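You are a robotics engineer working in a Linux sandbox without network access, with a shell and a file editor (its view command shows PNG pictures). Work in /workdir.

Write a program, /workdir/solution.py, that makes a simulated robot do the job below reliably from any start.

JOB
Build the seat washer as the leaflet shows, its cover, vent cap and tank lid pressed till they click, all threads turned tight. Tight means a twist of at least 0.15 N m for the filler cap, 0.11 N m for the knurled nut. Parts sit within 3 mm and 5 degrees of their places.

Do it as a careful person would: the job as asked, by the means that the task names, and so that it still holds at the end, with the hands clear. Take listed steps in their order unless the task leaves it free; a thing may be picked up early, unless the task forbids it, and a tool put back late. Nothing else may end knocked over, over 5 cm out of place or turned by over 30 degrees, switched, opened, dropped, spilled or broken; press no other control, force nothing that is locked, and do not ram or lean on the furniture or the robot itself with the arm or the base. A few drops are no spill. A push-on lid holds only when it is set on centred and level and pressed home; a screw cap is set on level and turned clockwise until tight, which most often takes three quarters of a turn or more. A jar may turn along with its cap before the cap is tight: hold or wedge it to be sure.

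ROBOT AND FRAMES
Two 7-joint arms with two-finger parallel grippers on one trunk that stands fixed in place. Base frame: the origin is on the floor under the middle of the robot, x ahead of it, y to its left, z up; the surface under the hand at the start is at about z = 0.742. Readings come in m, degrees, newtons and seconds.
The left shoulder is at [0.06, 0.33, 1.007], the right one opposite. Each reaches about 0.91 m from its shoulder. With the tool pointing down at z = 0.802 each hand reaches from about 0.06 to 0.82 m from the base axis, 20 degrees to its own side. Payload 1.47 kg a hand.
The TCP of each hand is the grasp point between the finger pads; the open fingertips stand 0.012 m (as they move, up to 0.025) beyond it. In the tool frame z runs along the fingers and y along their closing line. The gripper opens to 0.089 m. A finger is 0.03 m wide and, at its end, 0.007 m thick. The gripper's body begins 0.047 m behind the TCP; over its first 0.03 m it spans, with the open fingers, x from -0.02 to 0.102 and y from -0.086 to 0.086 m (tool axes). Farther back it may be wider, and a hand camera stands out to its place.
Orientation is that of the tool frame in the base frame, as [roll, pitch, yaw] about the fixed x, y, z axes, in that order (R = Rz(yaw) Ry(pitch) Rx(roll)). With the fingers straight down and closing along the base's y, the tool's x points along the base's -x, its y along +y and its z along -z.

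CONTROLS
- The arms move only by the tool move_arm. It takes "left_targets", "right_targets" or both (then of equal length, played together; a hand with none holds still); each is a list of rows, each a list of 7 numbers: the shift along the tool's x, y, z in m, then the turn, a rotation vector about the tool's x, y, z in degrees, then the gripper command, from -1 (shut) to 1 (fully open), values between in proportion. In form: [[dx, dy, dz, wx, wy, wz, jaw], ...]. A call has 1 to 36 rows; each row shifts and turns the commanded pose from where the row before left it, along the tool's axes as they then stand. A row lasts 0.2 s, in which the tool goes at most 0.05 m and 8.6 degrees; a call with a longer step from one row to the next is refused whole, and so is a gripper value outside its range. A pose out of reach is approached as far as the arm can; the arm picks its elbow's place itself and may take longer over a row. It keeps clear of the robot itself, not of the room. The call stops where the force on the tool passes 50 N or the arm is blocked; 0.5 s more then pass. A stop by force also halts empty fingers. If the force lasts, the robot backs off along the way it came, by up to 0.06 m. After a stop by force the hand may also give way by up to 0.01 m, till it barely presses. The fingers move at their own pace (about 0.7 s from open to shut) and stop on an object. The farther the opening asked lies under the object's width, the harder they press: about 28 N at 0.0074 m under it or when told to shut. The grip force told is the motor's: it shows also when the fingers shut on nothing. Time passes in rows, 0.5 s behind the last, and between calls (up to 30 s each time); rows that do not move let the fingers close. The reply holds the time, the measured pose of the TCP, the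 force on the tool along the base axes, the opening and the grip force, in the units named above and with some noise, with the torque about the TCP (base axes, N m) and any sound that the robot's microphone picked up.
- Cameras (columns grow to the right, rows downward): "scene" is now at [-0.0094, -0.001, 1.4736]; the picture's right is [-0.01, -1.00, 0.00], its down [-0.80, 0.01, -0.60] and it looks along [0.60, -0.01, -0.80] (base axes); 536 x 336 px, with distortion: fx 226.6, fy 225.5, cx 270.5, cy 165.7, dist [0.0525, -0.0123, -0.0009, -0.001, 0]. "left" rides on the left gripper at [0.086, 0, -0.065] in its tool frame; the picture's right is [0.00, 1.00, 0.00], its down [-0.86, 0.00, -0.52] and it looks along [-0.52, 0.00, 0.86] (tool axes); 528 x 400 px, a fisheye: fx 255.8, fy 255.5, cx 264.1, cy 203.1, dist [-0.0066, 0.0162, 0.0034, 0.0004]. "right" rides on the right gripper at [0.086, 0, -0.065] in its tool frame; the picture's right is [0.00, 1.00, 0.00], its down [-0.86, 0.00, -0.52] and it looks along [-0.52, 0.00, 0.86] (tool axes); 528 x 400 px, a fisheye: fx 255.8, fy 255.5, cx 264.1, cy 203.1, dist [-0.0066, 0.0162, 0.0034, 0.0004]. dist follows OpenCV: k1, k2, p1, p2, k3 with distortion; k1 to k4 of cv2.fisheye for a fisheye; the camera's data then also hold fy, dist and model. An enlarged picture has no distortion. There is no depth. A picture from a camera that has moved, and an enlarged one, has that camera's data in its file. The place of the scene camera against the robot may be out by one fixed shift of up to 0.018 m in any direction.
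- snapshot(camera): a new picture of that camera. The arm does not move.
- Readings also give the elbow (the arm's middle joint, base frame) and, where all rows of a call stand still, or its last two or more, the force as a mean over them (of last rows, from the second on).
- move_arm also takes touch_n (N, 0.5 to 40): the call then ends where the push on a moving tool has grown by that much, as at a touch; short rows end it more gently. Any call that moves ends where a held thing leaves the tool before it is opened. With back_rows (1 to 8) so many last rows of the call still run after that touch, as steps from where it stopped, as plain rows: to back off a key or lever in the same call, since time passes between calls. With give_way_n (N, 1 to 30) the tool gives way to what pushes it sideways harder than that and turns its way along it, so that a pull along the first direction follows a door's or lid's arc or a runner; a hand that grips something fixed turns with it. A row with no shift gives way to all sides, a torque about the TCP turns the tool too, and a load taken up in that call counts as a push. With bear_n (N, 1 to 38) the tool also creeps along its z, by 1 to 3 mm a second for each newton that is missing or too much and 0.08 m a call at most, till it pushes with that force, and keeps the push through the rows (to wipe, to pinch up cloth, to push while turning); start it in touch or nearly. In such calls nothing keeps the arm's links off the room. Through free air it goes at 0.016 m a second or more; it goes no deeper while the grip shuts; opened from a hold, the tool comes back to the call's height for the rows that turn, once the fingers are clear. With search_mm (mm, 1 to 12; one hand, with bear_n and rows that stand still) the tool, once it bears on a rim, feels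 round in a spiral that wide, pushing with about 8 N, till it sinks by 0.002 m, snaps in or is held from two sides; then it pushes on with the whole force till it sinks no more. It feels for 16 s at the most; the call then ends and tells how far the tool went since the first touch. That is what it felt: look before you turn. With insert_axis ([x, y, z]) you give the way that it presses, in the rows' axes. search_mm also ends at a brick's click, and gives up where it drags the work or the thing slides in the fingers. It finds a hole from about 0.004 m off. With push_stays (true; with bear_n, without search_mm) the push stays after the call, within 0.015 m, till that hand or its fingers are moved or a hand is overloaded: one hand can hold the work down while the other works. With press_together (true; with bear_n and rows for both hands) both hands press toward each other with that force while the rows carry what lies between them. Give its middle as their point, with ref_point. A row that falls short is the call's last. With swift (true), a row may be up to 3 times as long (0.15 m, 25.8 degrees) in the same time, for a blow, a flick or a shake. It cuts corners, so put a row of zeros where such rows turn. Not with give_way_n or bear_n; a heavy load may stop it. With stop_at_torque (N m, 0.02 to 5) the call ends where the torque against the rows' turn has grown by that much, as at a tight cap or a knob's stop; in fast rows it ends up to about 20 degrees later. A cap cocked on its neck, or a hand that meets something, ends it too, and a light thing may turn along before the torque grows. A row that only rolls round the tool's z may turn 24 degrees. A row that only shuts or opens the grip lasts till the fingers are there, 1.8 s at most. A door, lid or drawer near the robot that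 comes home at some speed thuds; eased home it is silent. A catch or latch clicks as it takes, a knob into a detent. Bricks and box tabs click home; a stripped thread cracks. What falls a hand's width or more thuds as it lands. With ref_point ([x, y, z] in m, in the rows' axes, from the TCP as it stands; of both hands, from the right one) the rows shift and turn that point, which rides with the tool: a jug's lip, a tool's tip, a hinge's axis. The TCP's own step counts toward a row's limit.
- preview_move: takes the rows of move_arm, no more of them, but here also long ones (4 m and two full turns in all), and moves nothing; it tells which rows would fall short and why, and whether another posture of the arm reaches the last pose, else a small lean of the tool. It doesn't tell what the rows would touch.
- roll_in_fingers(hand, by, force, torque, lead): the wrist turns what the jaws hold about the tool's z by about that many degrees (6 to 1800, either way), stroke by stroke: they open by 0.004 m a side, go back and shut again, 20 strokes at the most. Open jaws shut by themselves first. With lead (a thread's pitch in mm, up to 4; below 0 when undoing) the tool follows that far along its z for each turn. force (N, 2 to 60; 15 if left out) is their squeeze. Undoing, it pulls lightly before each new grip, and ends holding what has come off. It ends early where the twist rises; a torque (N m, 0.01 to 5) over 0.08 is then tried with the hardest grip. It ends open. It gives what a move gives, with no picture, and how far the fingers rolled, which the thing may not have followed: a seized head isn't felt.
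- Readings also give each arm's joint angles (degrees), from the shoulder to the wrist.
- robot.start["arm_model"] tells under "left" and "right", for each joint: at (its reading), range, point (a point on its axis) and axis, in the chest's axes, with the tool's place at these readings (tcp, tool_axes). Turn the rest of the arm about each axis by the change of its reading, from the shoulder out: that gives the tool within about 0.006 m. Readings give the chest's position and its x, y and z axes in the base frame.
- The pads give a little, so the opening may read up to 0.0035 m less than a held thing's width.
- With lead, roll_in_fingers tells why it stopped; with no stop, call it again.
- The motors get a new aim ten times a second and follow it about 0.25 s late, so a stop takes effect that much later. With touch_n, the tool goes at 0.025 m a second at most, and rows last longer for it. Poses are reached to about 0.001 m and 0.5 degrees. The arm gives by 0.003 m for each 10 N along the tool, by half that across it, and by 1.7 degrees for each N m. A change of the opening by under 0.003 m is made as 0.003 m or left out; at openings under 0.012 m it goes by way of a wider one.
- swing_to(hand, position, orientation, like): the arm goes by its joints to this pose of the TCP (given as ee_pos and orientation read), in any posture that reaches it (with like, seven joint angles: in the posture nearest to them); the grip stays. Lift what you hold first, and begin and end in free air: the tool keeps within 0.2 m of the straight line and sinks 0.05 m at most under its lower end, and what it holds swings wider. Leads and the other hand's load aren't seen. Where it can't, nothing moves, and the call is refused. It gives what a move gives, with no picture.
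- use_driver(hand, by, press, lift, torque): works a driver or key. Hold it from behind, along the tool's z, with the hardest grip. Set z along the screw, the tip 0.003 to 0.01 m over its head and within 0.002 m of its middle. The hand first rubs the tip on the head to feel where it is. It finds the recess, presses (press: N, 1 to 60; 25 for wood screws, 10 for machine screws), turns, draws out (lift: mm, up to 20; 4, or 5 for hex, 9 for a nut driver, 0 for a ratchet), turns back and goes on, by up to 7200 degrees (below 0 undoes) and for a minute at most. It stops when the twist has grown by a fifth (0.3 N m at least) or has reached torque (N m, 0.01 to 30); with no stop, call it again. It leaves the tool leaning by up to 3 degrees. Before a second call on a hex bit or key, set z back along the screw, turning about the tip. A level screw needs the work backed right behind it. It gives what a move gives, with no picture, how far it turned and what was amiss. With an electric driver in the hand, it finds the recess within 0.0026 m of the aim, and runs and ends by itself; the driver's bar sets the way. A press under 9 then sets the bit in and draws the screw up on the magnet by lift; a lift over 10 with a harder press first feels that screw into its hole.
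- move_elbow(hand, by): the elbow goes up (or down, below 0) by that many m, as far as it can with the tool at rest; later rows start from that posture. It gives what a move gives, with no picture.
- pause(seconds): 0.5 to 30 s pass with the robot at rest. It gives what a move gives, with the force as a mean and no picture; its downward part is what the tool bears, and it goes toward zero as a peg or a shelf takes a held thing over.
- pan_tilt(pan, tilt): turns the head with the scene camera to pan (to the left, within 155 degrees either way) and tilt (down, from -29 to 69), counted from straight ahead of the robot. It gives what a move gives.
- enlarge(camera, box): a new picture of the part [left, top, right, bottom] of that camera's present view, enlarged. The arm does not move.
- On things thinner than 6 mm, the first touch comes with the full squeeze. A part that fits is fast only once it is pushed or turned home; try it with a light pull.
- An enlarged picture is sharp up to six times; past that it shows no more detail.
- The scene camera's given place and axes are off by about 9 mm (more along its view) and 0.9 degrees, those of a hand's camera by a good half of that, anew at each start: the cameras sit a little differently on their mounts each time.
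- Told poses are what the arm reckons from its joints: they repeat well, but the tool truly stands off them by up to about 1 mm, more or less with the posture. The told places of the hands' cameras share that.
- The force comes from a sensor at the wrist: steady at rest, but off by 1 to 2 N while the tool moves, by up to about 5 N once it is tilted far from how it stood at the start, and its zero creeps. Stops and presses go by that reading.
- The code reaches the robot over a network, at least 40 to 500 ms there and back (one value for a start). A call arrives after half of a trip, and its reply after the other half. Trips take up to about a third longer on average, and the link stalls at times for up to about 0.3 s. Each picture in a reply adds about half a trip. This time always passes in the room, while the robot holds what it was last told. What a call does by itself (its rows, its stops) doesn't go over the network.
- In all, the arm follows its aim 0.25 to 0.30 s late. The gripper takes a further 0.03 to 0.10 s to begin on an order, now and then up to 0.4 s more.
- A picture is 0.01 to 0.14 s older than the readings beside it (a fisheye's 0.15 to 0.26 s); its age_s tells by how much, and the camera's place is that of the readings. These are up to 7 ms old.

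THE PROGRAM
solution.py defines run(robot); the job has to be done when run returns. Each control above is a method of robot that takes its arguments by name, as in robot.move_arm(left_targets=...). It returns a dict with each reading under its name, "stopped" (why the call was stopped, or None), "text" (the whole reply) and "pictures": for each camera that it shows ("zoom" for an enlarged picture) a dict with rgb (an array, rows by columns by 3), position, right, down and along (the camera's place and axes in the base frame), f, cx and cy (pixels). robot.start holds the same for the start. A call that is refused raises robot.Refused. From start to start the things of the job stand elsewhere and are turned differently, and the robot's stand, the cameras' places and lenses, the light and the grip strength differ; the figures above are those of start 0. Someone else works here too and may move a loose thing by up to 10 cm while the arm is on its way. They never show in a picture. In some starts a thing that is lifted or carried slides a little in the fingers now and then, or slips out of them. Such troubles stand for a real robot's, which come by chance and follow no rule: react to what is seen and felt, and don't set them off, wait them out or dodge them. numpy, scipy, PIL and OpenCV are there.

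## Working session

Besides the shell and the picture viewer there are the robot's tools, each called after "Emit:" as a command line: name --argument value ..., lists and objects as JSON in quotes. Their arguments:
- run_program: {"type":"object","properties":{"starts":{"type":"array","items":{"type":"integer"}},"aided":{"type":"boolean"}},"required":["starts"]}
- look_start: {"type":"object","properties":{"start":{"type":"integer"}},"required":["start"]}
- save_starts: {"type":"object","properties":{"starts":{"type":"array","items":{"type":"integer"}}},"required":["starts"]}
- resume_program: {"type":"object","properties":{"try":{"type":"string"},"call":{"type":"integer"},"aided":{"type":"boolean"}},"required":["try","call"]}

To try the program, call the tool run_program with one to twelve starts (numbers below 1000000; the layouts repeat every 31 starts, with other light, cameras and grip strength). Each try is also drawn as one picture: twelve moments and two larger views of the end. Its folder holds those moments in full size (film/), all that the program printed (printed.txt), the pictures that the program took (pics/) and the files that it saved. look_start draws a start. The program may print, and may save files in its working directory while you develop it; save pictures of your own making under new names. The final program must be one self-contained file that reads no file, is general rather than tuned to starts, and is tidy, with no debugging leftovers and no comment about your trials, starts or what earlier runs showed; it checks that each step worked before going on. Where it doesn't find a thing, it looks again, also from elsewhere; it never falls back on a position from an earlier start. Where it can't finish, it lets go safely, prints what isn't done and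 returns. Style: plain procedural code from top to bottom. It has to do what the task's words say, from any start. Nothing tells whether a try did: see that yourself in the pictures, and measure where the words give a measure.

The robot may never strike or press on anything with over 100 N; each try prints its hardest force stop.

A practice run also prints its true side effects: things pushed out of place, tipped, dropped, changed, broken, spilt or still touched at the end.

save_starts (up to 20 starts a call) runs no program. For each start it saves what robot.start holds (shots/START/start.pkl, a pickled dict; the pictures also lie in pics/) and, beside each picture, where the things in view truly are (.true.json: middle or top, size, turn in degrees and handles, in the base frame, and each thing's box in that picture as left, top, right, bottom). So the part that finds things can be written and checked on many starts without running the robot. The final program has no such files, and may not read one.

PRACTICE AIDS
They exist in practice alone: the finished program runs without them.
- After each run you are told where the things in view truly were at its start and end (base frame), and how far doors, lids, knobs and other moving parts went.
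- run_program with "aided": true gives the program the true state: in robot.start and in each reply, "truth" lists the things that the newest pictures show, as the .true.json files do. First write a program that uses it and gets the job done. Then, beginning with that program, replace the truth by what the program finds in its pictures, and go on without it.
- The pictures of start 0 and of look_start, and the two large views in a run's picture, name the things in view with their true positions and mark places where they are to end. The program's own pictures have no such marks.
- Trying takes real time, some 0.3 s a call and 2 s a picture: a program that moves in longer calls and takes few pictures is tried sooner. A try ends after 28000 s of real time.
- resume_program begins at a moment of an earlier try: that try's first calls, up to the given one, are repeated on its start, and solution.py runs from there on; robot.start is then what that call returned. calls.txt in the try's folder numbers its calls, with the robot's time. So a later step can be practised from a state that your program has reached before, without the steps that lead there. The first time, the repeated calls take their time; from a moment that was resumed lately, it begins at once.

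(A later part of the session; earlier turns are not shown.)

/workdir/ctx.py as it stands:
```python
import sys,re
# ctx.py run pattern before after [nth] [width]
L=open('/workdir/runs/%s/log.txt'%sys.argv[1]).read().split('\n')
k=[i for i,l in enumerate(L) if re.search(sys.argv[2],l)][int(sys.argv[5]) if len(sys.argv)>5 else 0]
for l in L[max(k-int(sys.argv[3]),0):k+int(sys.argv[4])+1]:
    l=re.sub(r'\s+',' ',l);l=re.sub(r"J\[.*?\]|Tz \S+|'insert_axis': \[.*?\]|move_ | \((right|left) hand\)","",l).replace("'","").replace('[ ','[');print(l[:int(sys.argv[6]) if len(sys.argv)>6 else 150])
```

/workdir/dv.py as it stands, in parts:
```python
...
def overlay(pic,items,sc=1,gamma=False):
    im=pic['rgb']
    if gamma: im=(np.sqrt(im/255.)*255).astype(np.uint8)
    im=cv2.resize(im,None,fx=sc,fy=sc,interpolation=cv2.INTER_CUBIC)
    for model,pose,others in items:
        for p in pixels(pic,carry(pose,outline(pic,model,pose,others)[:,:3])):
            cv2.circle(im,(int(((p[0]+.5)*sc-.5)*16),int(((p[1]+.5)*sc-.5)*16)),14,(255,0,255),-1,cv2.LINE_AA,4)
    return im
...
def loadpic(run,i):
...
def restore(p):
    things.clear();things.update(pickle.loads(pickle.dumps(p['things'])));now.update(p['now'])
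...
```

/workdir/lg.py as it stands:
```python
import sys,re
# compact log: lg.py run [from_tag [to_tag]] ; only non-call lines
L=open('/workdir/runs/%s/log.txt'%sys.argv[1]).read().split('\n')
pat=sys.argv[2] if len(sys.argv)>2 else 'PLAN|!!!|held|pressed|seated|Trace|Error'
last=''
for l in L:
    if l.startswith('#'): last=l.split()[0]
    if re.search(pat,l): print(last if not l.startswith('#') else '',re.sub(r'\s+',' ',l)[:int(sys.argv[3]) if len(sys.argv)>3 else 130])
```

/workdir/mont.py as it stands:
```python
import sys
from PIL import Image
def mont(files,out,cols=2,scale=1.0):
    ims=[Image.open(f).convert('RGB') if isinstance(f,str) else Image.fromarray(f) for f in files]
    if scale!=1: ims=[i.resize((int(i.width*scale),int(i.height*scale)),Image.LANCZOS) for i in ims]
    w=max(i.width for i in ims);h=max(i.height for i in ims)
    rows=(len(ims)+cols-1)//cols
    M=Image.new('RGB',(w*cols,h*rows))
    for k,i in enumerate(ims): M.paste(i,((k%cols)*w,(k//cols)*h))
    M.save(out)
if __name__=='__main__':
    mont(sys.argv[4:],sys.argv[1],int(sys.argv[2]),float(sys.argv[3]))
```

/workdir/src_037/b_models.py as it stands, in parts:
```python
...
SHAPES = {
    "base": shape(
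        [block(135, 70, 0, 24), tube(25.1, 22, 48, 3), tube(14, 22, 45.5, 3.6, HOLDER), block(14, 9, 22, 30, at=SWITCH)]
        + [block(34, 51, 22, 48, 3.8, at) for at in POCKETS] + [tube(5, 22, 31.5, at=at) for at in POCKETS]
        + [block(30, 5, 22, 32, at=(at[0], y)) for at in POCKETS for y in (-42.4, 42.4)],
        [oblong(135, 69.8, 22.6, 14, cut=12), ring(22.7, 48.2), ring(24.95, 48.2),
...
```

Emit:
run_program --starts '[34,40,11,12,37,31,32,15,33,35,38,6]' --aided true

```text
start 34: the program ran to its end; ended at 1247 s after 634 calls; force stops 0; side effects: none; picture: runs/037_start34/film.png
truly, at the start (base frame, m): washer base middle [0.722, -0.151, 0.766], turned -95.0 degrees; tank seal middle [0.642, 0.134, 0.746], turned -84.0 degrees; tank seal middle [0.81, 0.121, 0.746], turned 17.0 degrees; clean tank middle [0.724, 0.127, 0.799], turned -84.0 degrees; strainer middle [0.584, -0.131, 0.753], turned 23.0 degrees; waste tank middle [0.801, -0.376, 0.79], turned -72.0 degrees; float middle [0.45, -0.314, 0.751], turned -61.0 degrees; motor boot middle [0.508, 0.085, 0.76], turned 18.0 degrees; motor middle [0.487, 0.001, 0.782], turned -47.0 degrees; impeller middle [0.492, -0.19, 0.748], turned 69.0 degrees; foam filter middle [0.542, -0.274, 0.751], turned -167.0 degrees; brush nozzle middle [0.548, -0.377, 0.786], turned -134.0 degrees; filler cap middle [0.788, 0.047, 0.754], turned -26.0 degrees; tank lid middle [0.634, -0.374, 0.756], turned -165.0 degrees; knurled nut middle [0.698, 0.028, 0.748], turned 121.0 degrees; motor cover middle [0.49, -0.098, 0.771], turned 166.0 degrees
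truly, at the end (base frame, m): washer base middle [0.722, -0.151, 0.766], turned -95.0 degrees; tank seal middle [0.714, -0.244, 0.77], turned -73.0 degrees; clean tank middle [0.731, -0.057, 0.832], turned 86.0 degrees; strainer middle [0.731, -0.057, 0.885], turned -11.0 degrees; waste tank middle [0.714, -0.245, 0.823], turned -95.0 degrees; float middle [0.714, -0.245, 0.85], turned 10.0 degrees; motor boot middle [0.722, -0.151, 0.784], turned -136.0 degrees; motor middle [0.722, -0.151, 0.811], turned 7.0 degrees; impeller middle [0.722, -0.151, 0.834], turned 48.0 degrees; foam filter middle [0.722, -0.151, 0.871], turned -156.0 degrees; brush nozzle middle [0.67, -0.146, 0.81], turned -95.0 degrees; filler cap middle [0.731, -0.057, 0.889], turned -26.0 degrees; tank lid middle [0.714, -0.245, 0.878], turned 85.0 degrees; knurled nut middle [0.722, -0.151, 0.846], turned 48.0 degrees; motor cover middle [0.722, -0.151, 0.818], turned -92.0 degrees; vent cap middle [0.722, -0.151, 0.874], turned -155.0 degrees
foam: it doesn't sit right
foam: it doesn't sit right
The seat washer is built.

start 40: the program ran to its end; ended at 1297 s after 587 calls; force stops 0; side effects: none; picture: runs/037_start40/film.png
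truly, at the start (base frame, m): washer base middle [0.683, 0.057, 0.766], turned -89.0 degrees; tank seal middle [0.763, 0.334, 0.746], turned -25.0 degrees; tank seal middle [0.469, 0.214, 0.746], turned -154.0 degrees; clean tank middle [0.678, 0.329, 0.799], turned -83.0 degrees; strainer middle [0.796, 0.204, 0.753], turned 27.0 degrees; waste tank middle [0.74, -0.205, 0.79], turned 180.0 degrees; float middle [0.494, -0.133, 0.751], turned 13.0 degrees; motor boot middle [0.491, 0.083, 0.76], turned 174.0 degrees; motor middle [0.589, 0.343, 0.782], turned -83.0 degrees; impeller middle [0.816, 0.012, 0.748], turned 99.0 degrees; foam filter middle [0.57, -0.124, 0.751], turned -106.0 degrees; brush nozzle middle [0.807, -0.129, 0.786], turned -67.0 degrees; filler cap middle [0.659, 0.248, 0.754], turned 44.0 degrees; tank lid middle [0.645, -0.261, 0.756], turned 12.0 degrees; knurled nut middle [0.571, 0.177, 0.748], turned 34.0 degrees; motor cover middle [0.524, -0.009, 0.771], turned -15.0 degrees
truly, at the end (base frame, m): washer base middle [0.683, 0.057, 0.766], turned -89.0 degrees; tank seal middle [0.686, -0.038, 0.77], turned -144.0 degrees; clean tank middle [0.681, 0.151, 0.832], turned -88.0 degrees; strainer middle [0.681, 0.151, 0.885], turned 30.0 degrees; waste tank middle [0.825, -0.2, 0.771], turned 3.0 degrees; float middle [0.494, -0.133, 0.751], turned 13.0 degrees; motor boot middle [0.684, 0.057, 0.784], turned -143.0 degrees; motor middle [0.684, 0.057, 0.811], turned -30.0 degrees; impeller middle [0.685, 0.057, 0.834], turned -171.0 degrees; foam filter middle [0.683, 0.057, 0.871], turned -151.0 degrees; brush nozzle middle [0.855, -0.102, 0.751], turned 148.0 degrees; filler cap middle [0.681, 0.151, 0.889], turned -40.0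 degrees; tank lid middle [0.645, -0.261, 0.756], turned 12.0 degrees; knurled nut middle [0.684, 0.057, 0.846], turned 96.0 degrees; motor cover middle [0.683, 0.057, 0.818], turned -133.0 degrees; vent cap middle [0.683, 0.057, 0.874], turned -128.0 degrees
motor: it slipped out of the fingers
nut: it slipped out of the fingers
cover: it lies the other way round
cover: it lies the other way round
waste: it slipped out of the fingers
waste: the fingers met something
waste: the fingers met something
waste: the fingers met something
waste: the fingers met something
waste: the fingers met something
waste: the fingers met something
Giving up: the waste can't be fitted.
Not done: waste, float, lid, nozzle

start 11: the program ran to its end; ended at 1372 s after 656 calls; force stops 0; side effects: none; picture: runs/037_start11/film.png
truly, at the start (base frame, m): washer base middle [0.648, 0.03, 0.766], turned -89.0 degrees; tank seal middle [0.768, 0.115, 0.746], turned -62.0 degrees; tank seal middle [0.441, 0.251, 0.746], turned 180.0 degrees; clean tank middle [0.732, 0.243, 0.799], turned -97.0 degrees; strainer middle [0.67, 0.331, 0.753], turned 131.0 degrees; waste tank middle [0.739, -0.266, 0.79], turned -37.0 degrees; float middle [0.436, -0.077, 0.751], turned -70.0 degrees; motor boot middle [0.603, 0.245, 0.76], turned -111.0 degrees; motor middle [0.431, 0.303, 0.782], turned -105.0 degrees; impeller middle [0.522, 0.084, 0.748], turned 130.0 degrees; foam filter middle [0.517, -0.214, 0.751], turned -99.0 degrees; brush nozzle middle [0.439, -0.138, 0.786], turned -140.0 degrees; filler cap middle [0.52, 0.163, 0.754], turned -160.0 degrees; tank lid middle [0.561, -0.326, 0.756], turned 101.0 degrees; knurled nut middle [0.514, -0.066, 0.748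], turned -167.0 degrees; motor cover middle [0.424, 0.14, 0.771], turned -108.0 degrees
truly, at the end (base frame, m): washer base middle [0.648, 0.03, 0.766], turned -89.0 degrees; tank seal middle [0.647, 0.124, 0.77], turned -37.0 degrees; tank seal middle [0.65, -0.064, 0.77], turned 150.0 degrees; clean tank middle [0.647, 0.124, 0.832], turned -89.0 degrees; strainer middle [0.647, 0.124, 0.885], turned 178.0 degrees; waste tank middle [0.649, -0.065, 0.823], turned -89.0 degrees; float middle [0.65, -0.065, 0.85], turned -71.0 degrees; motor boot middle [0.648, 0.029, 0.784], turned -107.0 degrees; motor middle [0.648, 0.029, 0.811], turned 3.0 degrees; impeller middle [0.649, 0.028, 0.834], turned -137.0 degrees; foam filter middle [0.648, 0.03, 0.871], turned -48.0 degrees; brush nozzle middle [0.596, 0.029, 0.81], turned 90.0 degrees; filler cap middle [0.647, 0.124, 0.889], turned 146.0 degrees; tank lid middle [0.649, -0.065, 0.878], turned 91.0 degrees; knurled nut middle [0.648, 0.029, 0.846], turned -167.0 degrees; motor cover middle [0.648, 0.03, 0.818], turned 150.0 degrees
first seal: it isn't where it was
first seal: it slipped out of the fingers
cover: it lies the other way round
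cover: it lies the other way round
foam: it slipped out of the fingers
lid: it slipped out of the fingers
The seat washer is built.

start 12: the program ran to its end; ended at 1366 s after 603 calls; force stops 0; side effects: none; picture: runs/037_start12/film.png
truly, at the start (base frame, m): washer base middle [0.667, -0.067, 0.766], turned 107.0 degrees; tank seal middle [0.436, 0.074, 0.746], turned -25.0 degrees; tank seal middle [0.606, 0.291, 0.746], turned -109.0 degrees; clean tank middle [0.709, 0.274, 0.799], turned 129.0 degrees; strainer middle [0.576, 0.148, 0.753], turned 42.0 degrees; waste tank middle [0.71, -0.32, 0.79], turned -90.0 degrees; motor boot middle [0.544, 0.242, 0.76], turned 64.0 degrees; motor middle [0.457, 0.255, 0.782], turned 5.0 degrees; impeller middle [0.464, 0.139, 0.748], turned -98.0 degrees; foam filter middle [0.515, -0.194, 0.751], turned -91.0 degrees; brush nozzle middle [0.431, -0.213, 0.786], turned 88.0 degrees; filler cap middle [0.725, 0.171, 0.754], turned -9.0 degrees; tank lid middle [0.554, -0.323, 0.756], turned 101.0 degrees; knurled nut middle [0.754, -0.256, 0.748], turned 112.0 degrees; motor cover middle [0.508, -0.036, 0.771], turned -85.0 degrees; vent cap middle [0.447, -0.321, 0.753], turned -161.0 degrees
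truly, at the end (base frame, m): washer base middle [0.667, -0.067, 0.766], turned 107.0 degrees; tank seal middle [0.639, 0.023, 0.77], turned 47.0 degrees; tank seal middle [0.695, -0.157, 0.77], turned -67.0 degrees; clean tank middle [0.695, -0.157, 0.832], turned -72.0 degrees; strainer middle [0.695, -0.156, 0.885], turned 15.0 degrees; waste tank middle [0.64, 0.023, 0.823], turned -73.0 degrees; motor boot middle [0.667, -0.067, 0.784], turned 34.0 degrees; motor middle [0.668, -0.067, 0.811], turned 51.0 degrees; impeller middle [0.668, -0.067, 0.834], turned -66.0 degrees; foam filter middle [0.667, -0.067, 0.871], turned -110.0 degrees; brush nozzle middle [0.717, -0.051, 0.81], turned 106.0 degrees; filler cap middle [0.695, -0.157, 0.889], turned -49.0 degrees; tank lid middle [0.64, 0.023, 0.878], turned 107.0 degrees; knurled nut middle [0.668, -0.067, 0.846], turned 3.0 degrees; motor cover middle [0.667, -0.067, 0.818], turned -87.0 degrees; vent cap middle [0.667, -0.067, 0.874], turned -115.0 degrees
first seal: the fingers missed it
first seal: it isn't where it was
first seal: the fingers missed it
foam: the fingers missed it
The seat washer is built.

start 37: the program ran to its end; ended at 1199 s after 555 calls; force stops 0; side effects: none; picture: runs/037_start37/film.png
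truly, at the start (base frame, m): washer base middle [0.678, 0.073, 0.766], turned -92.0 degrees; tank seal middle [0.505, 0.205, 0.746], turned -68.0 degrees; tank seal middle [0.621, 0.274, 0.746], turned -178.0 degrees; clean tank middle [0.706, 0.325, 0.799], turned 60.0 degrees; strainer middle [0.545, 0.256, 0.753], turned -97.0 degrees; waste tank middle [0.821, -0.209, 0.79], turned 93.0 degrees; float middle [0.535, 0.07, 0.751], turned -8.0 degrees; motor boot middle [0.507, 0.138, 0.76], turned 111.0 degrees; motor middle [0.517, 0.32, 0.782], turned 86.0 degrees; impeller middle [0.541, 0.383, 0.748], turned -103.0 degrees; foam filter middle [0.56, -0.063, 0.751], turned 176.0 degrees; brush nozzle middle [0.811, -0.088, 0.786], turned -179.0 degrees; filler cap middle [0.802, 0.234, 0.754], turned -9.0 degrees; tank lid middle [0.667, -0.18, 0.756], turned 167.0 degrees; knurled nut middle [0.493, -0.1, 0.748], turned 122.0 degrees; motor cover middle [0.484, 0.006, 0.771], turned 179.0 degrees
truly, at the end (base frame, m): washer base middle [0.679, 0.073, 0.766], turned -92.0 degrees; tank seal middle [0.675, -0.021, 0.77], turned -86.0 degrees; tank seal middle [0.683, 0.167, 0.77], turned -136.0 degrees; clean tank middle [0.682, 0.167, 0.832], turned 89.0 degrees; strainer middle [0.682, 0.168, 0.885], turned -118.0 degrees; waste tank middle [0.675, -0.02, 0.823], turned 88.0 degrees; float middle [0.676, -0.02, 0.85], turned 20.0 degrees; motor boot middle [0.679, 0.073, 0.784], turned 134.0 degrees; motor middle [0.679, 0.073, 0.811], turned 124.0 degrees; impeller middle [0.679, 0.072, 0.834], turned -23.0 degrees; foam filter middle [0.679, 0.073, 0.871], turned 144.0 degrees; brush nozzle middle [0.627, 0.076, 0.81], turned 89.0 degrees;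 filler cap middle [0.682, 0.167, 0.889], turned -7.0 degrees; tank lid middle [0.675, -0.02, 0.878], turned 88.0 degrees; knurled nut middle [0.679, 0.073, 0.846], turned -124.0 degrees; motor cover middle [0.679, 0.073, 0.818], turned -163.0 degrees
nut: it slipped out of the fingers
The seat washer is built.

start 31: the program ran to its end; ended at 1051 s after 541 calls; force stops 0; side effects: none; picture: runs/037_start31/film.png
truly, at the start (base frame, m): washer base middle [0.586, -0.073, 0.766], turned -87.0 degrees; tank seal middle [0.382, -0.011, 0.746], turned -57.0 degrees; tank seal middle [0.521, 0.136, 0.746], turned -7.0 degrees; clean tank middle [0.648, 0.149, 0.799], turned 78.0 degrees; strainer middle [0.7, 0.02, 0.753], turned -45.0 degrees; waste tank middle [0.664, -0.361, 0.79], turned 71.0 degrees; float middle [0.462, -0.286, 0.751], turned -85.0 degrees; motor boot middle [0.453, 0.106, 0.76], turned 82.0 degrees; motor middle [0.463, -0.093, 0.782], turned 117.0 degrees; impeller middle [0.462, 0.031, 0.748], turned 106.0 degrees; foam filter middle [0.396, -0.238, 0.751], turned -7.0 degrees; brush nozzle middle [0.39, -0.122, 0.786], turned 82.0 degrees; filler cap middle [0.594, 0.249, 0.754], turned -25.0 degrees; tank lid middle [0.54, -0.373, 0.756], turned -117.0 degrees; knurled nut middle [0.415, 0.21, 0.748], turned 31.0 degrees; motor cover middle [0.458, -0.165, 0.794], turned -95.0 degrees
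truly, at the end (base frame, m): washer base middle [0.586, -0.073, 0.766], turned -87.0 degrees; tank seal middle [0.591, -0.167, 0.77], turned -64.0 degrees; tank seal middle [0.581, 0.021, 0.77], turned -19.0 degrees; clean tank middle [0.581, 0.021, 0.832], turned 94.0 degrees; strainer middle [0.581, 0.021, 0.885], turned -25.0 degrees; waste tank middle [0.592, -0.167, 0.823], turned 93.0 degrees; motor boot middle [0.587, -0.073, 0.784], turned 2.0 degrees; motor middle [0.586, -0.074, 0.811], turned 96.0 degrees; impeller middle [0.586, -0.073, 0.834], turned 144.0 degrees; foam filter middle [0.585, -0.073, 0.871], turned 93.0 degrees; brush nozzle middle [0.534, -0.076, 0.81], turned -87.0 degrees; filler cap middle [0.581, 0.021, 0.889], turned -4.0 degrees; tank lid middle [0.592, -0.167, 0.88], turned -87.0 degrees; knurled nut middle [0.586, -0.074, 0.846], turned 10.0 degrees; motor cover middle [0.586, -0.073, 0.818], turned -62.0 degrees; vent cap middle [0.586, -0.073, 0.874], turned -75.0 degrees
foam: it doesn't sit right
The seat washer is built.

start 32: the program ran to its end; ended at 1218 s after 559 calls; force stops 0; side effects: none; picture: runs/037_start32/film.png
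truly, at the start (base frame, m): washer base middle [0.703, -0.045, 0.766], turned -93.0 degrees; tank seal middle [0.696, -0.26, 0.746], turned -46.0 degrees; tank seal middle [0.672, 0.212, 0.746], turned -150.0 degrees; clean tank middle [0.774, 0.243, 0.799], turned -34.0 degrees; strainer middle [0.492, 0.095, 0.753], turned -175.0 degrees; waste tank middle [0.794, -0.286, 0.79], turned -12.0 degrees; float middle [0.543, -0.001, 0.751], turned 13.0 degrees; motor boot middle [0.6, 0.252, 0.76], turned -29.0 degrees; motor middle [0.522, 0.21, 0.782], turned -3.0 degrees; impeller middle [0.555, 0.132, 0.748], turned 80.0 degrees; foam filter middle [0.461, -0.373, 0.751], turned 125.0 degrees; brush nozzle middle [0.642, -0.233, 0.786], turned -100.0 degrees; filler cap middle [0.742, 0.143, 0.754], turned -9.0 degrees; tank lid middle [0.655, -0.342, 0.756], turned -114.0 degrees; knurled nut middle [0.586, 0.05, 0.748], turned -87.0 degrees; motor cover middle [0.506, -0.13, 0.771], turned -51.0 degrees
truly, at the end (base frame, m): washer base middle [0.703, -0.044, 0.766], turned -93.0 degrees; tank seal middle [0.708, 0.05, 0.77], turned 143.0 degrees; tank seal middle [0.699, -0.139, 0.77], turned -90.0 degrees; clean tank middle [0.708, 0.049, 0.832], turned -92.0 degrees; strainer middle [0.708, 0.049, 0.885], turned -162.0 degrees; waste tank middle [0.7, -0.138, 0.823], turned 87.0 degrees; float middle [0.7, -0.137, 0.85], turned 57.0 degrees; motor boot middle [0.704, -0.045, 0.784], turned -115.0 degrees; motor middle [0.704, -0.045, 0.811], turned 3.0 degrees; impeller middle [0.704, -0.045, 0.834], turned 74.0 degrees; foam filter middle [0.704, -0.044, 0.871], turned -149.0 degrees; brush nozzle middle [0.651, -0.042, 0.81], turned 88.0 degrees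; filler cap middle [0.708, 0.049, 0.889], turned 7.0 degrees; tank lid middle [0.7, -0.138, 0.879], turned -93.0 degrees; knurled nut middle [0.704, -0.045, 0.846], turned -118.0 degrees; motor cover middle [0.703, -0.044, 0.818], turned -153.0 degrees
The seat washer is built.

start 15: the program ran to its end; ended at 1045 s after 540 calls; force stops 0; side effects: none; picture: runs/037_start15/film.png
truly, at the start (base frame, m): washer base middle [0.62, 0.082, 0.766], turned -91.0 degrees; tank seal middle [0.381, 0.168, 0.746], turned -31.0 degrees; tank seal middle [0.591, 0.268, 0.746], turned -23.0 degrees; clean tank middle [0.571, 0.38, 0.799], turned 96.0 degrees; strainer middle [0.398, 0.098, 0.753], turned -34.0 degrees; waste tank middle [0.66, -0.22, 0.79], turned -90.0 degrees; float middle [0.477, -0.079, 0.751], turned 54.0 degrees; motor boot middle [0.426, 0.257, 0.76], turned -114.0 degrees; motor middle [0.697, 0.255, 0.782], turned 99.0 degrees; impeller middle [0.477, 0.107, 0.748], turned 111.0 degrees; foam filter middle [0.405, -0.11, 0.751], turned -43.0 degrees; brush nozzle middle [0.703, -0.148, 0.786], turned -64.0 degrees; filler cap middle [0.415, 0.329, 0.754], turned -67.0 degrees; tank lid middle [0.534, -0.184, 0.756], turned 58.0 degrees; knurled nut middle [0.451, 0.191, 0.748], turned -66.0 degrees; motor cover middle [0.47, 0.007, 0.771], turned 150.0 degrees
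truly, at the end (base frame, m): washer base middle [0.621, 0.082, 0.766], turned -91.0 degrees; tank seal middle [0.622, 0.176, 0.77], turned -23.0 degrees; tank seal middle [0.619, -0.012, 0.77], turned 7.0 degrees; clean tank middle [0.622, 0.176, 0.832], turned 90.0 degrees; strainer middle [0.622, 0.176, 0.885], turned -18.0 degrees; waste tank middle [0.62, -0.012, 0.823], turned -91.0 degrees; float middle [0.62, -0.013, 0.85], turned 66.0 degrees; motor boot middle [0.621, 0.082, 0.784], turned -84.0 degrees; motor middle [0.622, 0.082, 0.811], turned 81.0 degrees; impeller middle [0.622, 0.082, 0.834], turned 123.0 degrees; foam filter middle [0.62, 0.082, 0.871], turned 28.0 degrees; brush nozzle middle [0.569, 0.082, 0.81], turned -90.0 degrees; filler cap middle [0.622, 0.176, 0.889], turned -92.0 degrees; tank lid middle [0.62, -0.012, 0.879], turned 89.0 degrees; knurled nut middle [0.622, 0.082, 0.846], turned -32.0 degrees; motor cover middle [0.621, 0.082, 0.818], turned -121.0 degrees
first seal: the fingers missed it
float: it isn't where it was
The seat washer is built.

start 33: the program ran to its end; ended at 1218 s after 522 calls; force stops 0; side effects: none; picture: runs/037_start33/film.png
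truly, at the start (base frame, m): washer base middle [0.645, -0.09, 0.766], turned -90.0 degrees; tank seal middle [0.753, -0.149, 0.746], turned -122.0 degrees; tank seal middle [0.507, 0.052, 0.746], turned -47.0 degrees; clean tank middle [0.757, 0.236, 0.799], turned 122.0 degrees; strainer middle [0.443, 0.19, 0.753], turned -23.0 degrees; waste tank middle [0.671, -0.373, 0.79], turned 179.0 degrees; float middle [0.451, -0.39, 0.751], turned -82.0 degrees; motor boot middle [0.59, 0.094, 0.76], turned 91.0 degrees; motor middle [0.552, 0.179, 0.782], turned -123.0 degrees; impeller middle [0.768, -0.014, 0.748], turned 71.0 degrees; foam filter middle [0.512, -0.019, 0.751], turned 7.0 degrees; brush nozzle middle [0.528, -0.121, 0.786], turned -141.0 degrees; filler cap middle [0.7, 0.095, 0.754], turned -113.0 degrees; tank lid middle [0.551, -0.292, 0.756], turned -58.0 degrees; knurled nut middle [0.405, -0.227, 0.748], turned -130.0 degrees; motor cover middle [0.776, -0.292, 0.771], turned 54.0 degrees
truly, at the end (base frame, m): washer base middle [0.645, -0.09, 0.766], turned -90.0 degrees; tank seal middle [0.645, 0.004, 0.77], turned -72.0 degrees; clean tank middle [0.646, 0.004, 0.832], turned 91.0 degrees; strainer middle [0.646, 0.004, 0.885], turned -37.0 degrees; waste tank middle [0.646, -0.183, 0.823], turned 90.0 degrees; float middle [0.646, -0.184, 0.85], turned -52.0 degrees; motor boot middle [0.646, -0.09, 0.784], turned -2.0 degrees; motor middle [0.646, -0.09, 0.811], turned -152.0 degrees; impeller middle [0.646, -0.089, 0.834], turned 59.0 degrees; foam filter middle [0.645, -0.09, 0.871], turned -39.0 degrees; brush nozzle middle [0.594, -0.09, 0.81], turned -90.0 degrees; filler cap middle [0.646, 0.004, 0.889], turned -95.0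 degrees; tank lid middle [0.646, -0.183, 0.878], turned -90.0 degrees; knurled nut middle [0.646, -0.09, 0.846], turned -163.0 degrees; motor cover middle [0.645, -0.09, 0.818], turned -172.0 degrees; vent cap middle [0.645, -0.09, 0.874], turned -121.0 degrees
The seat washer is built.

start 35: the program ran to its end; ended at 1327 s after 709 calls; force stops 0; side effects: none; picture: runs/037_start35/film.png
truly, at the start (base frame, m): washer base middle [0.645, -0.04, 0.766], turned -90.0 degrees; tank seal middle [0.755, 0.02, 0.746], turned 50.0 degrees; tank seal middle [0.721, 0.158, 0.746], turned -119.0 degrees; clean tank middle [0.478, 0.303, 0.799], turned -112.0 degrees; strainer middle [0.661, 0.133, 0.753], turned -41.0 degrees; waste tank middle [0.778, -0.291, 0.79], turned -111.0 degrees; float middle [0.59, -0.225, 0.751], turned 144.0 degrees; motor boot middle [0.57, 0.191, 0.76], turned -127.0 degrees; motor middle [0.541, 0.041, 0.782], turned -100.0 degrees; impeller middle [0.478, 0.038, 0.748], turned 166.0 degrees; foam filter middle [0.512, -0.076, 0.751], turned 139.0 degrees; brush nozzle middle [0.757, -0.136, 0.786], turned -107.0 degrees; filler cap middle [0.726, 0.239, 0.754], turned 103.0 degrees; tank lid middle [0.599, -0.304, 0.756], turned -107.0 degrees; knurled nut middle [0.459, 0.16, 0.748], turned -23.0 degrees; motor cover middle [0.477, -0.171, 0.771], turned -165.0 degrees
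truly, at the end (base frame, m): washer base middle [0.647, -0.039, 0.766], turned -90.0 degrees; tank seal middle [0.646, 0.055, 0.77], turned 158.0 degrees; clean tank middle [0.646, 0.055, 0.832], turned -89.0 degrees; strainer middle [0.646, 0.055, 0.885], turned -55.0 degrees; waste tank middle [0.647, -0.134, 0.823], turned -90.0 degrees; float middle [0.647, -0.134, 0.85], turned -67.0 degrees; motor boot middle [0.647, -0.039, 0.784], turned -168.0 degrees; motor middle [0.646, -0.039, 0.811], turned -55.0 degrees; impeller middle [0.647, -0.039, 0.834], turned 167.0 degrees; foam filter middle [0.647, -0.039, 0.871], turned -177.0 degrees; brush nozzle middle [0.757, -0.136, 0.786], turned -107.0 degrees; filler cap middle [0.646, 0.055, 0.889], turned 109.0 degrees; tank lid middle [0.646, -0.134, 0.88], turned -90.0 degrees; knurled nut middle [0.646, -0.039, 0.846], turned -41.0 degrees; motor cover middle [0.647, -0.039, 0.818], turned -75.0 degrees; vent cap middle [0.647, -0.039, 0.874], turned 110.0 degrees
vent: it isn't where it was
lid: it doesn't click
lid: it doesn't click
lid: it doesn't click
lid: it doesn't click
lid: it doesn't click
lid: it doesn't click
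lid: it doesn't click
Giving up: the lid can't be fitted.
Not done: lid, nozzle

start 38: the program ran to its end; ended at 1092 s after 523 calls; force stops 0; side effects: none; picture: runs/037_start38/film.png
truly, at the start (base frame, m): washer base middle [0.713, -0.088, 0.766], turned -92.0 degrees; tank seal middle [0.458, 0.179, 0.746], turned -38.0 degrees; tank seal middle [0.491, -0.047, 0.746], turned -127.0 degrees; clean tank middle [0.732, 0.108, 0.799], turned -97.0 degrees; strainer middle [0.531, 0.166, 0.753], turned 82.0 degrees; waste tank middle [0.805, -0.365, 0.79], turned 87.0 degrees; float middle [0.673, -0.286, 0.751], turned -151.0 degrees; motor boot middle [0.569, -0.072, 0.76], turned -132.0 degrees; motor middle [0.59, 0.161, 0.782], turned -19.0 degrees; impeller middle [0.496, -0.234, 0.748], turned -105.0 degrees; foam filter middle [0.574, -0.216, 0.751], turned -10.0 degrees; brush nozzle middle [0.812, -0.28, 0.786], turned -110.0 degrees; filler cap middle [0.824, 0.096, 0.754], turned 78.0 degrees; tank lid middle [0.668, -0.373, 0.756], turned -87.0 degrees; knurled nut middle [0.505, -0.134, 0.748], turned 2.0 degrees; motor cover middle [0.551, 0.028, 0.771], turned 25.0 degrees
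truly, at the end (base frame, m): washer base middle [0.713, -0.087, 0.766], turned -92.0 degrees; tank seal middle [0.717, 0.006, 0.77], turned -54.0 degrees; tank seal middle [0.709, -0.182, 0.77], turned -115.0 degrees; clean tank middle [0.717, 0.007, 0.832], turned -92.0 degrees; strainer middle [0.717, 0.006, 0.885], turned 9.0 degrees; waste tank middle [0.71, -0.182, 0.823], turned 88.0 degrees; float middle [0.711, -0.182, 0.85], turned -19.0 degrees; motor boot middle [0.713, -0.087, 0.784], turned -98.0 degrees; motor middle [0.713, -0.087, 0.811], turned 14.0 degrees; impeller middle [0.713, -0.088, 0.834], turned -70.0 degrees; foam filter middle [0.714, -0.087, 0.871], turned -13.0 degrees; brush nozzle middle [0.662, -0.086, 0.81], turned -92.0 degrees; filler cap middle [0.717, 0.007, 0.889], turned 80.0 degrees; tank lid middle [0.71, -0.182, 0.878], turned -92.0 degrees; knurled nut middle [0.713, -0.087, 0.846], turned -11.0 degrees; motor cover middle [0.713, -0.087, 0.818], turned 177.0 degrees
The seat washer is built.

start 6: the program ran to its end; ended at 836 s after 405 calls; force stops 0; side effects: none; picture: runs/037_start6/film.png
truly, at the start (base frame, m): washer base middle [0.678, 0.074, 0.766], turned -92.0 degrees; tank seal middle [0.505, 0.205, 0.746], turned -68.0 degrees; tank seal middle [0.621, 0.274, 0.746], turned -178.0 degrees; clean tank middle [0.706, 0.325, 0.799], turned 60.0 degrees; strainer middle [0.545, 0.256, 0.753], turned -97.0 degrees; waste tank middle [0.821, -0.208, 0.79], turned 93.0 degrees; float middle [0.535, 0.07, 0.751], turned -8.0 degrees; motor boot middle [0.507, 0.138, 0.76], turned 111.0 degrees; motor middle [0.517, 0.32, 0.782], turned 86.0 degrees; impeller middle [0.541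, 0.384, 0.748], turned -103.0 degrees; foam filter middle [0.56, -0.063, 0.751], turned 176.0 degrees; brush nozzle middle [0.811, -0.087, 0.786], turned -179.0 degrees; filler cap middle [0.802, 0.234, 0.754], turned -9.0 degrees; tank lid middle [0.667, -0.18, 0.756], turned 167.0 degrees; knurled nut middle [0.493, -0.1, 0.748], turned 122.0 degrees; motor cover middle [0.484, 0.007, 0.771], turned 179.0 degrees
truly, at the end (base frame, m): washer base middle [0.678, 0.073, 0.766], turned -92.0 degrees; tank seal middle [0.682, 0.167, 0.77], turned -12.0 degrees; tank seal middle [0.674, -0.02, 0.77], turned 30.0 degrees; clean tank middle [0.706, 0.325, 0.799], turned 60.0 degrees; strainer middle [0.545, 0.256, 0.753], turned -97.0 degrees; waste tank middle [0.821, -0.208, 0.79], turned 93.0 degrees; float middle [0.535, 0.07, 0.751], turned -8.0 degrees; motor boot middle [0.679, 0.073, 0.784], turned 138.0 degrees; motor middle [0.679, 0.073, 0.811], turned 154.0 degrees; impeller middle [0.679, 0.073, 0.834], turned 10.0 degrees; foam filter middle [0.56, -0.063, 0.751], turned 176.0 degrees; brush nozzle middle [0.811, -0.087, 0.786], turned -179.0 degrees; filler cap middle [0.802, 0.234, 0.754], turned -9.0 degrees; tank lid middle [0.667, -0.18, 0.756], turned 167.0 degrees; knurled nut middle [0.679, 0.073, 0.846], turned -121.0 degrees; motor cover middle [0.484, 0.007, 0.771], turned 179.0 degrees
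boot: it slipped out of the fingers
motor: it slipped out of the fingers
cover: it lies the other way round
cover: it isn't where it was
cover: it lies the other way round
cover: it isn't where it was
cover: it lies the other way round
cover: it isn't where it was
cover: it lies the other way round
Giving up: the cover can't be fitted.
Not done: cover, foam, vent, clean, strainer, cap, waste, float, lid, nozzle
```

```bash
cd /workdir; for s in 6 40 11; do echo == $s; python3 lg.py 037_start$s 'ends|sight cover|askew cover|!!! cover|fallen cover|PLAN cover' 120 | head -24; done
```

```text
== 6
#28  ends [np.float64(162.1), np.float64(-11.8), np.float64(34.6), np.float64(34.5)]
#294 PLAN cover final 19 left pinch 58 tilt 60 from [483. 59. 771.] roll -42 to [677. 73. 765.] roll 8
#301  sight cover 0.74 d[1.64 0.23 0.41] r[ 0.18 -0. -0.45] [485.08 58.98 771.31] tilt 90.2 yaw 88.6
#301  askew cover 0 [485.08 58.98 771.31] tilt 90.2 yaw 88.6
#301  ends [np.float64(42.8), np.float64(19.7), np.float64(53.7), np.float64(25.1)]
#301 !!! cover: it lies the other way round
#302 PLAN cover final 29 right pinch 58 tilt 60 from [483. -38. 771.] roll 39 to [677. 73. 765.] roll -8
#309  sight cover 0 d[0. 0. 0.] r[-0. 0. 0.] [483.13 -37.9 771.21] tilt 90.0 yaw -72.0
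#309  askew cover 0 [483.13 -37.9 771.21] tilt 90.0 yaw -72.0
#309 !!! cover: it isn't where it was
#329  fallen cover [483. 9. 772.] 0.82 [484.19 58.85 770.95] tilt 90.3 yaw 100.0
#329 PLAN cover final 19 left pinch 58 tilt 60 from [484. 59. 771.] roll -43 to [677. 73. 765.] roll 8
#335  sight cover 0.74 d[0.67 0.02 0.42] r[ 0. -0. 0.2] [484.86 58.87 771.65] tilt 90.3 yaw 100.0
#335  askew cover 0 [484.86 58.87 771.65] tilt 90.3 yaw 100.0
#335  ends [np.float64(41.5), np.float64(13.8), np.float64(50.8), np.float64(29.4)]
#335 !!! cover: it lies the other way round
#336 PLAN cover final 29 right pinch 58 tilt 60 from [483. -38. 771.] roll 39 to [677. 73. 765.] roll -8
#343  sight cover 0 d[0. 0. 0.] r[ 0. -0. -0.] [482.98 -37.95 771.34] tilt 89.9 yaw 129.6
#343  askew cover 0 [482.98 -37.95 771.34] tilt 89.9 yaw 129.6
#343 !!! cover: it isn't where it was
#363  fallen cover [483. 9. 772.] 0.82 [484.14 58.81 770.71] tilt 90.5 yaw 65.5
#363 PLAN cover final 19 left pinch 58 tilt 60 from [484. 59. 772.] roll -43 to [677. 73. 765.] roll 8
#369  sight cover 0.76 d[ 0.85 0.39 -0.03] r[-0.27 0.01 0.25] [484.98 59.2 771.64] tilt 90.3 yaw 49.0
#369  ends [np.float64(47.9), np.float64(11.9), np.float64(48.8), np.float64(27.4)]
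== 40
#28  ends [np.float64(104.0), np.float64(-0.0), np.float64(14.1), np.float64(29.3)]
#301 PLAN cover final 22 right pinch 58 tilt 75 from [473. 0. 771.] roll -40 to [682. 56. 767.] roll 22
#307  sight cover 0.7 d[1.24 4.18 0.94] r[-0.01 -0.02 -2.88] [473.94 4.54 771.84] tilt 90.0 yaw -15.6
#307  askew cover 0 [473.94 4.54 771.84] tilt 90.0 yaw -15.6
#307  ends [np.float64(50.4), np.float64(17.7), np.float64(52.3), np.float64(14.4)]
#307 !!! cover: it lies the other way round
#308 PLAN cover final 18 left pinch 58 tilt 45 from [567. -20. 772.] roll 33 to [682. 56. 767.] roll -94
#315  sight cover 0.53 d[ 5.58 -1.91 -0.94] r[0.02 0.09 0.01] [573. -21.92 771.02] tilt 90.1 yaw -14.9
#315  askew cover 0 [573. -21.92 771.02] tilt 90.1 yaw -14.9
#315  ends [np.float64(20.6), np.float64(-0.5), np.float64(7.3), np.float64(57.2)]
#315 !!! cover: it lies the other way round
#316 PLAN cover final 22 right pinch 58 tilt 75 from [473. 5. 771.] roll -43 to [682. 56. 767.] roll 22
#323  sight cover 0.8 d[-0.4 0.35 0.2 ] r[0.11 0.41 0.28] [472.5 4.88 771.49] tilt 90.3 yaw 165.6
#323  ends [np.float64(64.5), np.float64(24.1), np.float64(45.1), np.float64(14.6)]
#335  sight cover 0.76 d[ 0.25 0.11 -0.07] r[ 0.12 -0.22 -0. ] [683.51 56.83 767.7 ] tilt 0.3 yaw 46.5
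#335  askew cover 0 [683.51 56.83 767.7 ] tilt 0.3 yaw 46.5
#341  sight cover 0.67 d[0. 0.31 0.1 ] r[ 0.04 0.03 -0. ] [683.04 57.02 768.09] tilt 0.1 yaw 46.5
#341  askew cover 0 [683.04 57.02 768.09] tilt 0.1 yaw 46.5
#359  sight cover 0.71 d[ 0.17 -0.25 -0.01] r[-0.05 0.19 0. ] [682.53 56.47 766.67] tilt 0.4 yaw 46.5
#366  sight cover 0.77 d[ 0.08 -0.27 0.02] r[-0.12 0.28 0. ] [682.2 56.63 766.71] tilt 0.5 yaw 46.6
#379  sight cover 0.75 d[ 0.36 0.16 -0.03] r[ 0.19 -0.2 -0. ] [682.82 56.61 766.47] tilt 0.1 yaw 46.5
#385  sight cover 0.79 d[ 0.12 -0.01 -0.09] r[ 0.03 0.3 -0. ] [682.22 56.58 766.61] tilt 0.4 yaw 46.5
#388  sight cover 0.82 d[ 0.13 -0.06 -0.09] r[-0.1 0.22 -0. ] [682.37 56.34 766.3 ] tilt 0.4 yaw 46.5
== 11
#28  ends [np.float64(61.3), np.float64(-5.1), np.float64(5.3), np.float64(6.9)]
#302 PLAN cover final 18 left pinch 58 tilt 60 from [440. 189. 771.] roll -61 to [648. 29. 766.] roll -4
#309  sight cover 0.73 d[-0.23 0.17 0.79] r[ 0.19 -0.06 0.62] [439.58 189.37 771.69] tilt 90.2 yaw 72.5
#309  askew cover 0 [439.58 189.37 771.69] tilt 90.2 yaw 72.5
#309  ends [np.float64(51.0), np.float64(33.9), np.float64(52.3), np.float64(34.8)]
#309 !!! cover: it lies the other way round
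#310 PLAN cover final 20 left pinch 58 tilt 60 from [410. 97. 771.] roll 77 to [648. 29. 766.] roll -4
#316  sight cover 0.53 d[-1.44 -5.34 -0.24] r[-0.05 0.02 0.04] [408.52 92.02 771.24] tilt 89.9 yaw 73.0
#316  askew cover 0 [408.52 92.02 771.24] tilt 89.9 yaw 73.0
#316  ends [np.float64(25.1), np.float64(11.5), np.float64(30.9), np.float64(57.2)]
#316 !!! cover: it lies the other way round
#317 PLAN cover final 17 left pinch 58 tilt 60 from [440. 189. 771.] roll -61 to [648. 29. 766.] roll -4
#323  sight cover 0.74 d[-0.26 0.32 0.15] r[ 0.37 -0.12 0.13] [439.6 189.37 771.59] tilt 90.2 yaw 72.9
#323  askew cover 0 [439.6 189.37 771.59] tilt 90.2 yaw 72.9
#323  ends [np.float64(47.3), np.float64(20.2), np.float64(46.5), np.float64(28.0)]
#335  sight cover 0.69 d[ 1.11 -1.05 0.75] r[-0.55 -0.81 -0. ] [648.74 28.83 767.94] tilt 0.9 yaw -29.8
#335  askew cover 0 [648.74 28.83 767.94] tilt 0.9 yaw -29.8
#340  sight cover 0.68 d[-0.1 -0.17 0.65] r[ 0.2 0.24 -0. ] [647.79 29.46 768.32] tilt 0.3 yaw -29.6
#340  askew cover 0 [647.79 29.46 768.32] tilt 0.3 yaw -29.6
#388  sight cover 0 d[0. 0. 0.] r[-0. -0. -0.] [647.82 29.19 765.97] tilt 0.1 yaw -29.7
#397  sight cover 0.73 d[0.48 0.53 0.17] r[ 0.62 -0.38 0. ] [648.23 29.93 766.2 ] tilt 0.6 yaw -29.7
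#410  sight cover 0.68 d[0.02 0.29 0.02] r[ 0.43 -0.02 0. ] [647.83 29.63 765.9 ] tilt 0.4 yaw -29.7
#416  sight cover 0.68 d[ 0.1 0.09 -0.05] r[-0.03 -0.07 0. ] [647.83 29.59 765.85] tilt 0.1 yaw -29.7
#419  sight cover 0.74 d[ 0.23 0.05 -0.03] r[-0.18 -0.18 0. ] [647.71 29.59 765.84] tilt 0.3 yaw -29.7
```

```bash
cd /workdir; python3 ctx.py 037_start35 "doesn't click" 36 0 0 170
```

```text
#515 1032s R 9 [645.7, -134.0, 938.9] F [0.5, -0.3, -0.1]  g 16.0 28.4  
#516 1034s R 7 {touch_n: 5} [645.7, -133.6, 918.9] F [0.4, 0.1, -0.2]  g 16.0 27.9 
#517 picture right
 washer 0.83 202 d[-0.88 -0.59 0.24] r[-0.28 0.24 -0.4 ] [644.45 -41.62 742.24] tilt 0.4 yaw -90.5
 sight waste 0.88 d[-0.39 1.13 -0.07] r[-0.05 0.65 0.39] [643.38 -134.33 775.33] tilt 1.0 yaw 89.9
 held lid 0.76 d[-4.92 0.34 3.32] r[-0.33 -3.44 0.42]
 true-minus-mine lid [2.1 0.1 1.8] true [0.643, -0.134, 0.891] tilt 1 yaw -90.0
#518 1036s R 3 [648.0, -133.1, 917.3] F [0.4, -0.1, -0.1]  g 16.0 27.7 
#519 1038s R 3 {touch_n: 3} [649.3, -133.1, 910.4] F [0.5, 0.0, 1.3]  g 16.0 28.2 stopped in row 3: TOUCH 
#520 1040s R 6 {bear_n: 10, } [649.8, -133.1, 909.7] F [-1.6, -1.4, 9.5]  g 16.0 28.4 
 pressed lid [d[1.95 0.28 1.07] r[-0.08 -0.95 -0.12]]
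#521 1042s R 3 [649.7, -133.2, 910.0] F [0.3, 0.1, 0.2]  g 24.8 0.1 
#522 1043s R 5 [649.0, -133.4, 930.5] F [0.6, -0.1, 0.2]  g 24.8 0.1 
#523 picture right
 washer 0.88 202 d[0.15 0.18 0.4 ] r[-0.21 0.17 0.01] [644.6 -41.43 742.4 ] tilt 0.3 yaw -90.5
 sight waste 0 d[0. 0. 0.] r[0. -0. -0.] [643.9 -135.31 775.44] tilt 0.3 yaw 89.5
 sight lid 0.79 d[1.38 0.82 -0.3 ] r[0.07 0.79 0.19] [646.25 -133.46 866.13] tilt 1.0 yaw 89.7
 askew lid 0 [646.25 -133.46 866.13] tilt 1.0 yaw 89.7
 seated lid 0.79 d[2.09 1.52 0.7 ] r[0.07 0.79 0.19]
 true-minus-mine lid [2.5 0.4 2.5] true [0.649, -0.133, 0.882] tilt 4 yaw -90.0
#524 1046s R 3 [646.5, -133.3, 948.6] F [0.2, 0.2, 0.1]  g 24.8 0.1 
#525 1047s R 3 [646.5, -133.3, 948.5] F [0.2, 0.1, 0.2]  g 4.0 0.1 
#526 picture right
 washer 0.86 202 d[-0.08 -0.02 0.18] r[-0.23 0.16 0.01] [644.52 -41.45 742.18] tilt 0.3 yaw -90.5
 sight waste 0.89 d[-1.59 1.23 0.11] r[0.54 0.51 -0.45] [642.24 -134.08 775.38] tilt 0.7 yaw 89.1
 sight lid 0.72 d[2.44 0.59 1.59] r[-0.73 0.92 0.24] [646.44 -133.29 867.96] tilt 1.6 yaw 89.3
 askew lid 0 [646.44 -133.29 867.96] tilt 1.6 yaw 89.3
 seated lid 0.72 d[3.15 1.29 2.59] r[-0.73 0.92 0.24]
 true-minus-mine lid [2.2 0.2 0.6] true [0.649, -0.133, 0.882] tilt 4 yaw -90.0
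#527 1050s R 4 [647.7, -133.1, 926.6] F [0.1, -0.2, 0.2]  g 4.0 0.0 
#528 1051s R 7 {touch_n: 4} [648.0, -132.7, 921.2] F [0.0, -0.2, 0.9]  g 4.0 0.1 stopped in row 6: TOUCH 
#529 1054s R 8 {bear_n: 22, } [651.5, -132.1, 920.8] F [-4.9, -2.0, 22.3]  g 2.7 3.5 
#530 1056s R 8 {bear_n: 30, } [652.7, -131.5, 920.8] F [-5.7, -3.1, 29.4]  g 2.7 3.4 
#531 1058s R 8 {bear_n: 38, } [653.7, -131.7, 920.9] F [-7.1, -4.3, 38.6]  g 2.3 2.9 
#532 1059s R 5 [642.8, -133.7, 918.8] F [1.0, 0.0, 0.9]  g 4.0 0.0 stopped in row 5: the held thing left the tool {heard: snap}
#533 1061s R 5 [648.2, -132.8, 950.2] F [0.3, 0.3, 0.0]  g 4.0 0.1 
!!! lid: it doesnt click
```

```bash
cd /workdir; for r in runs/03[457]_*; do echo -n "${r:5} "; grep 'ends' $r/log.txt | head -4 | sed 's/np.float64//g; s/[(),]//g; s/ *ends//; s/\.[0-9]//g' | tr '\n' ' '; echo; done
```

```text
034_start1  [131 -0 16 67]  [50 23 47 13] 
034_start2  [92 -0 0 73]  [66 5 38 6]  [61 21 44 20] 
034_start4  [70 1 13 124]  [40 3 24 13] 
034_start5  [129 -0 0 52]  [61 15 45 20] 
034_start6  [179 -5 31 28] 
034_start7  [85 -1 16 63]  [43 0 8 26] 
034_start8  [17 -11 -8 19]  [17 1 7 55]  [60 21 49 16] 
034_start9  [104 -0 13 18]  [46 21 40 15] 
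035_start10 
035_start11  [91 -2 17 15] 
035_start12  [110 -1 26 38] 
035_start13  [197 -8 59 99]  [52 23 47 26] 
035_start14  [114 -2 37 59]  [71 -1 29 21] 
035_start31 
035_start32  [148 5 19 90]  [50 22 46 14] 
035_start34  [81 -4 -12 138] 
035_start36  [95 -0 0 44]  [67 13 44 15] 
035_start37 
035_start39  [62 -10 -3 32]  [59 17 49 15] 
035_start40  [130 -0 14 35] 
037_start11  [61 -5 5 6]  [51 33 52 34]  [25 11 30 57]  [47 20 46 28] 
037_start12  [108 -1 24 39]  [63 1 25 14] 
037_start15  [69 -7 13 34]  [53 -4 32 21] 
037_start31 
037_start32  [165 0 31 99]  [49 17 46 34] 
037_start33  [133 -0 7 61]  [68 6 51 10]  [70 16 51 30] 
037_start34  [159 -2 0 88]  [32 -0 18 0] 
037_start35  [149 -0 5 85]  [42 2 25 14] 
037_start37  [134 -7 24 41]  [53 12 49 26] 
037_start38  [182 -2 20 72]  [58 0 7 30] 
037_start40  [104 -0 14 29]  [50 17 52 14]  [20 -0 7 57]  [64 24 45 14] 
037_start6  [162 -11 34 34]  [42 19 53 25]  [41 13 50 29]  [47 11 48 27] 
```

```bash
cd /workdir; python3 - <<'E'
exec(open('dv.py').read())
ims=[]
for r,i in(('037_start6',301),('037_start40',307),('037_start40',315)):
    p=loadpic(r,i);restore(p);T=[m for m in p['marks'] if m[0]=='cover'][0][1]
    ims.append(overlay(p,[(SHAPES['cover'],T,())],1,True)[::-1,::-1])
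mont(ims,'v.png',3,1)
E
```

```text
(no output)
```

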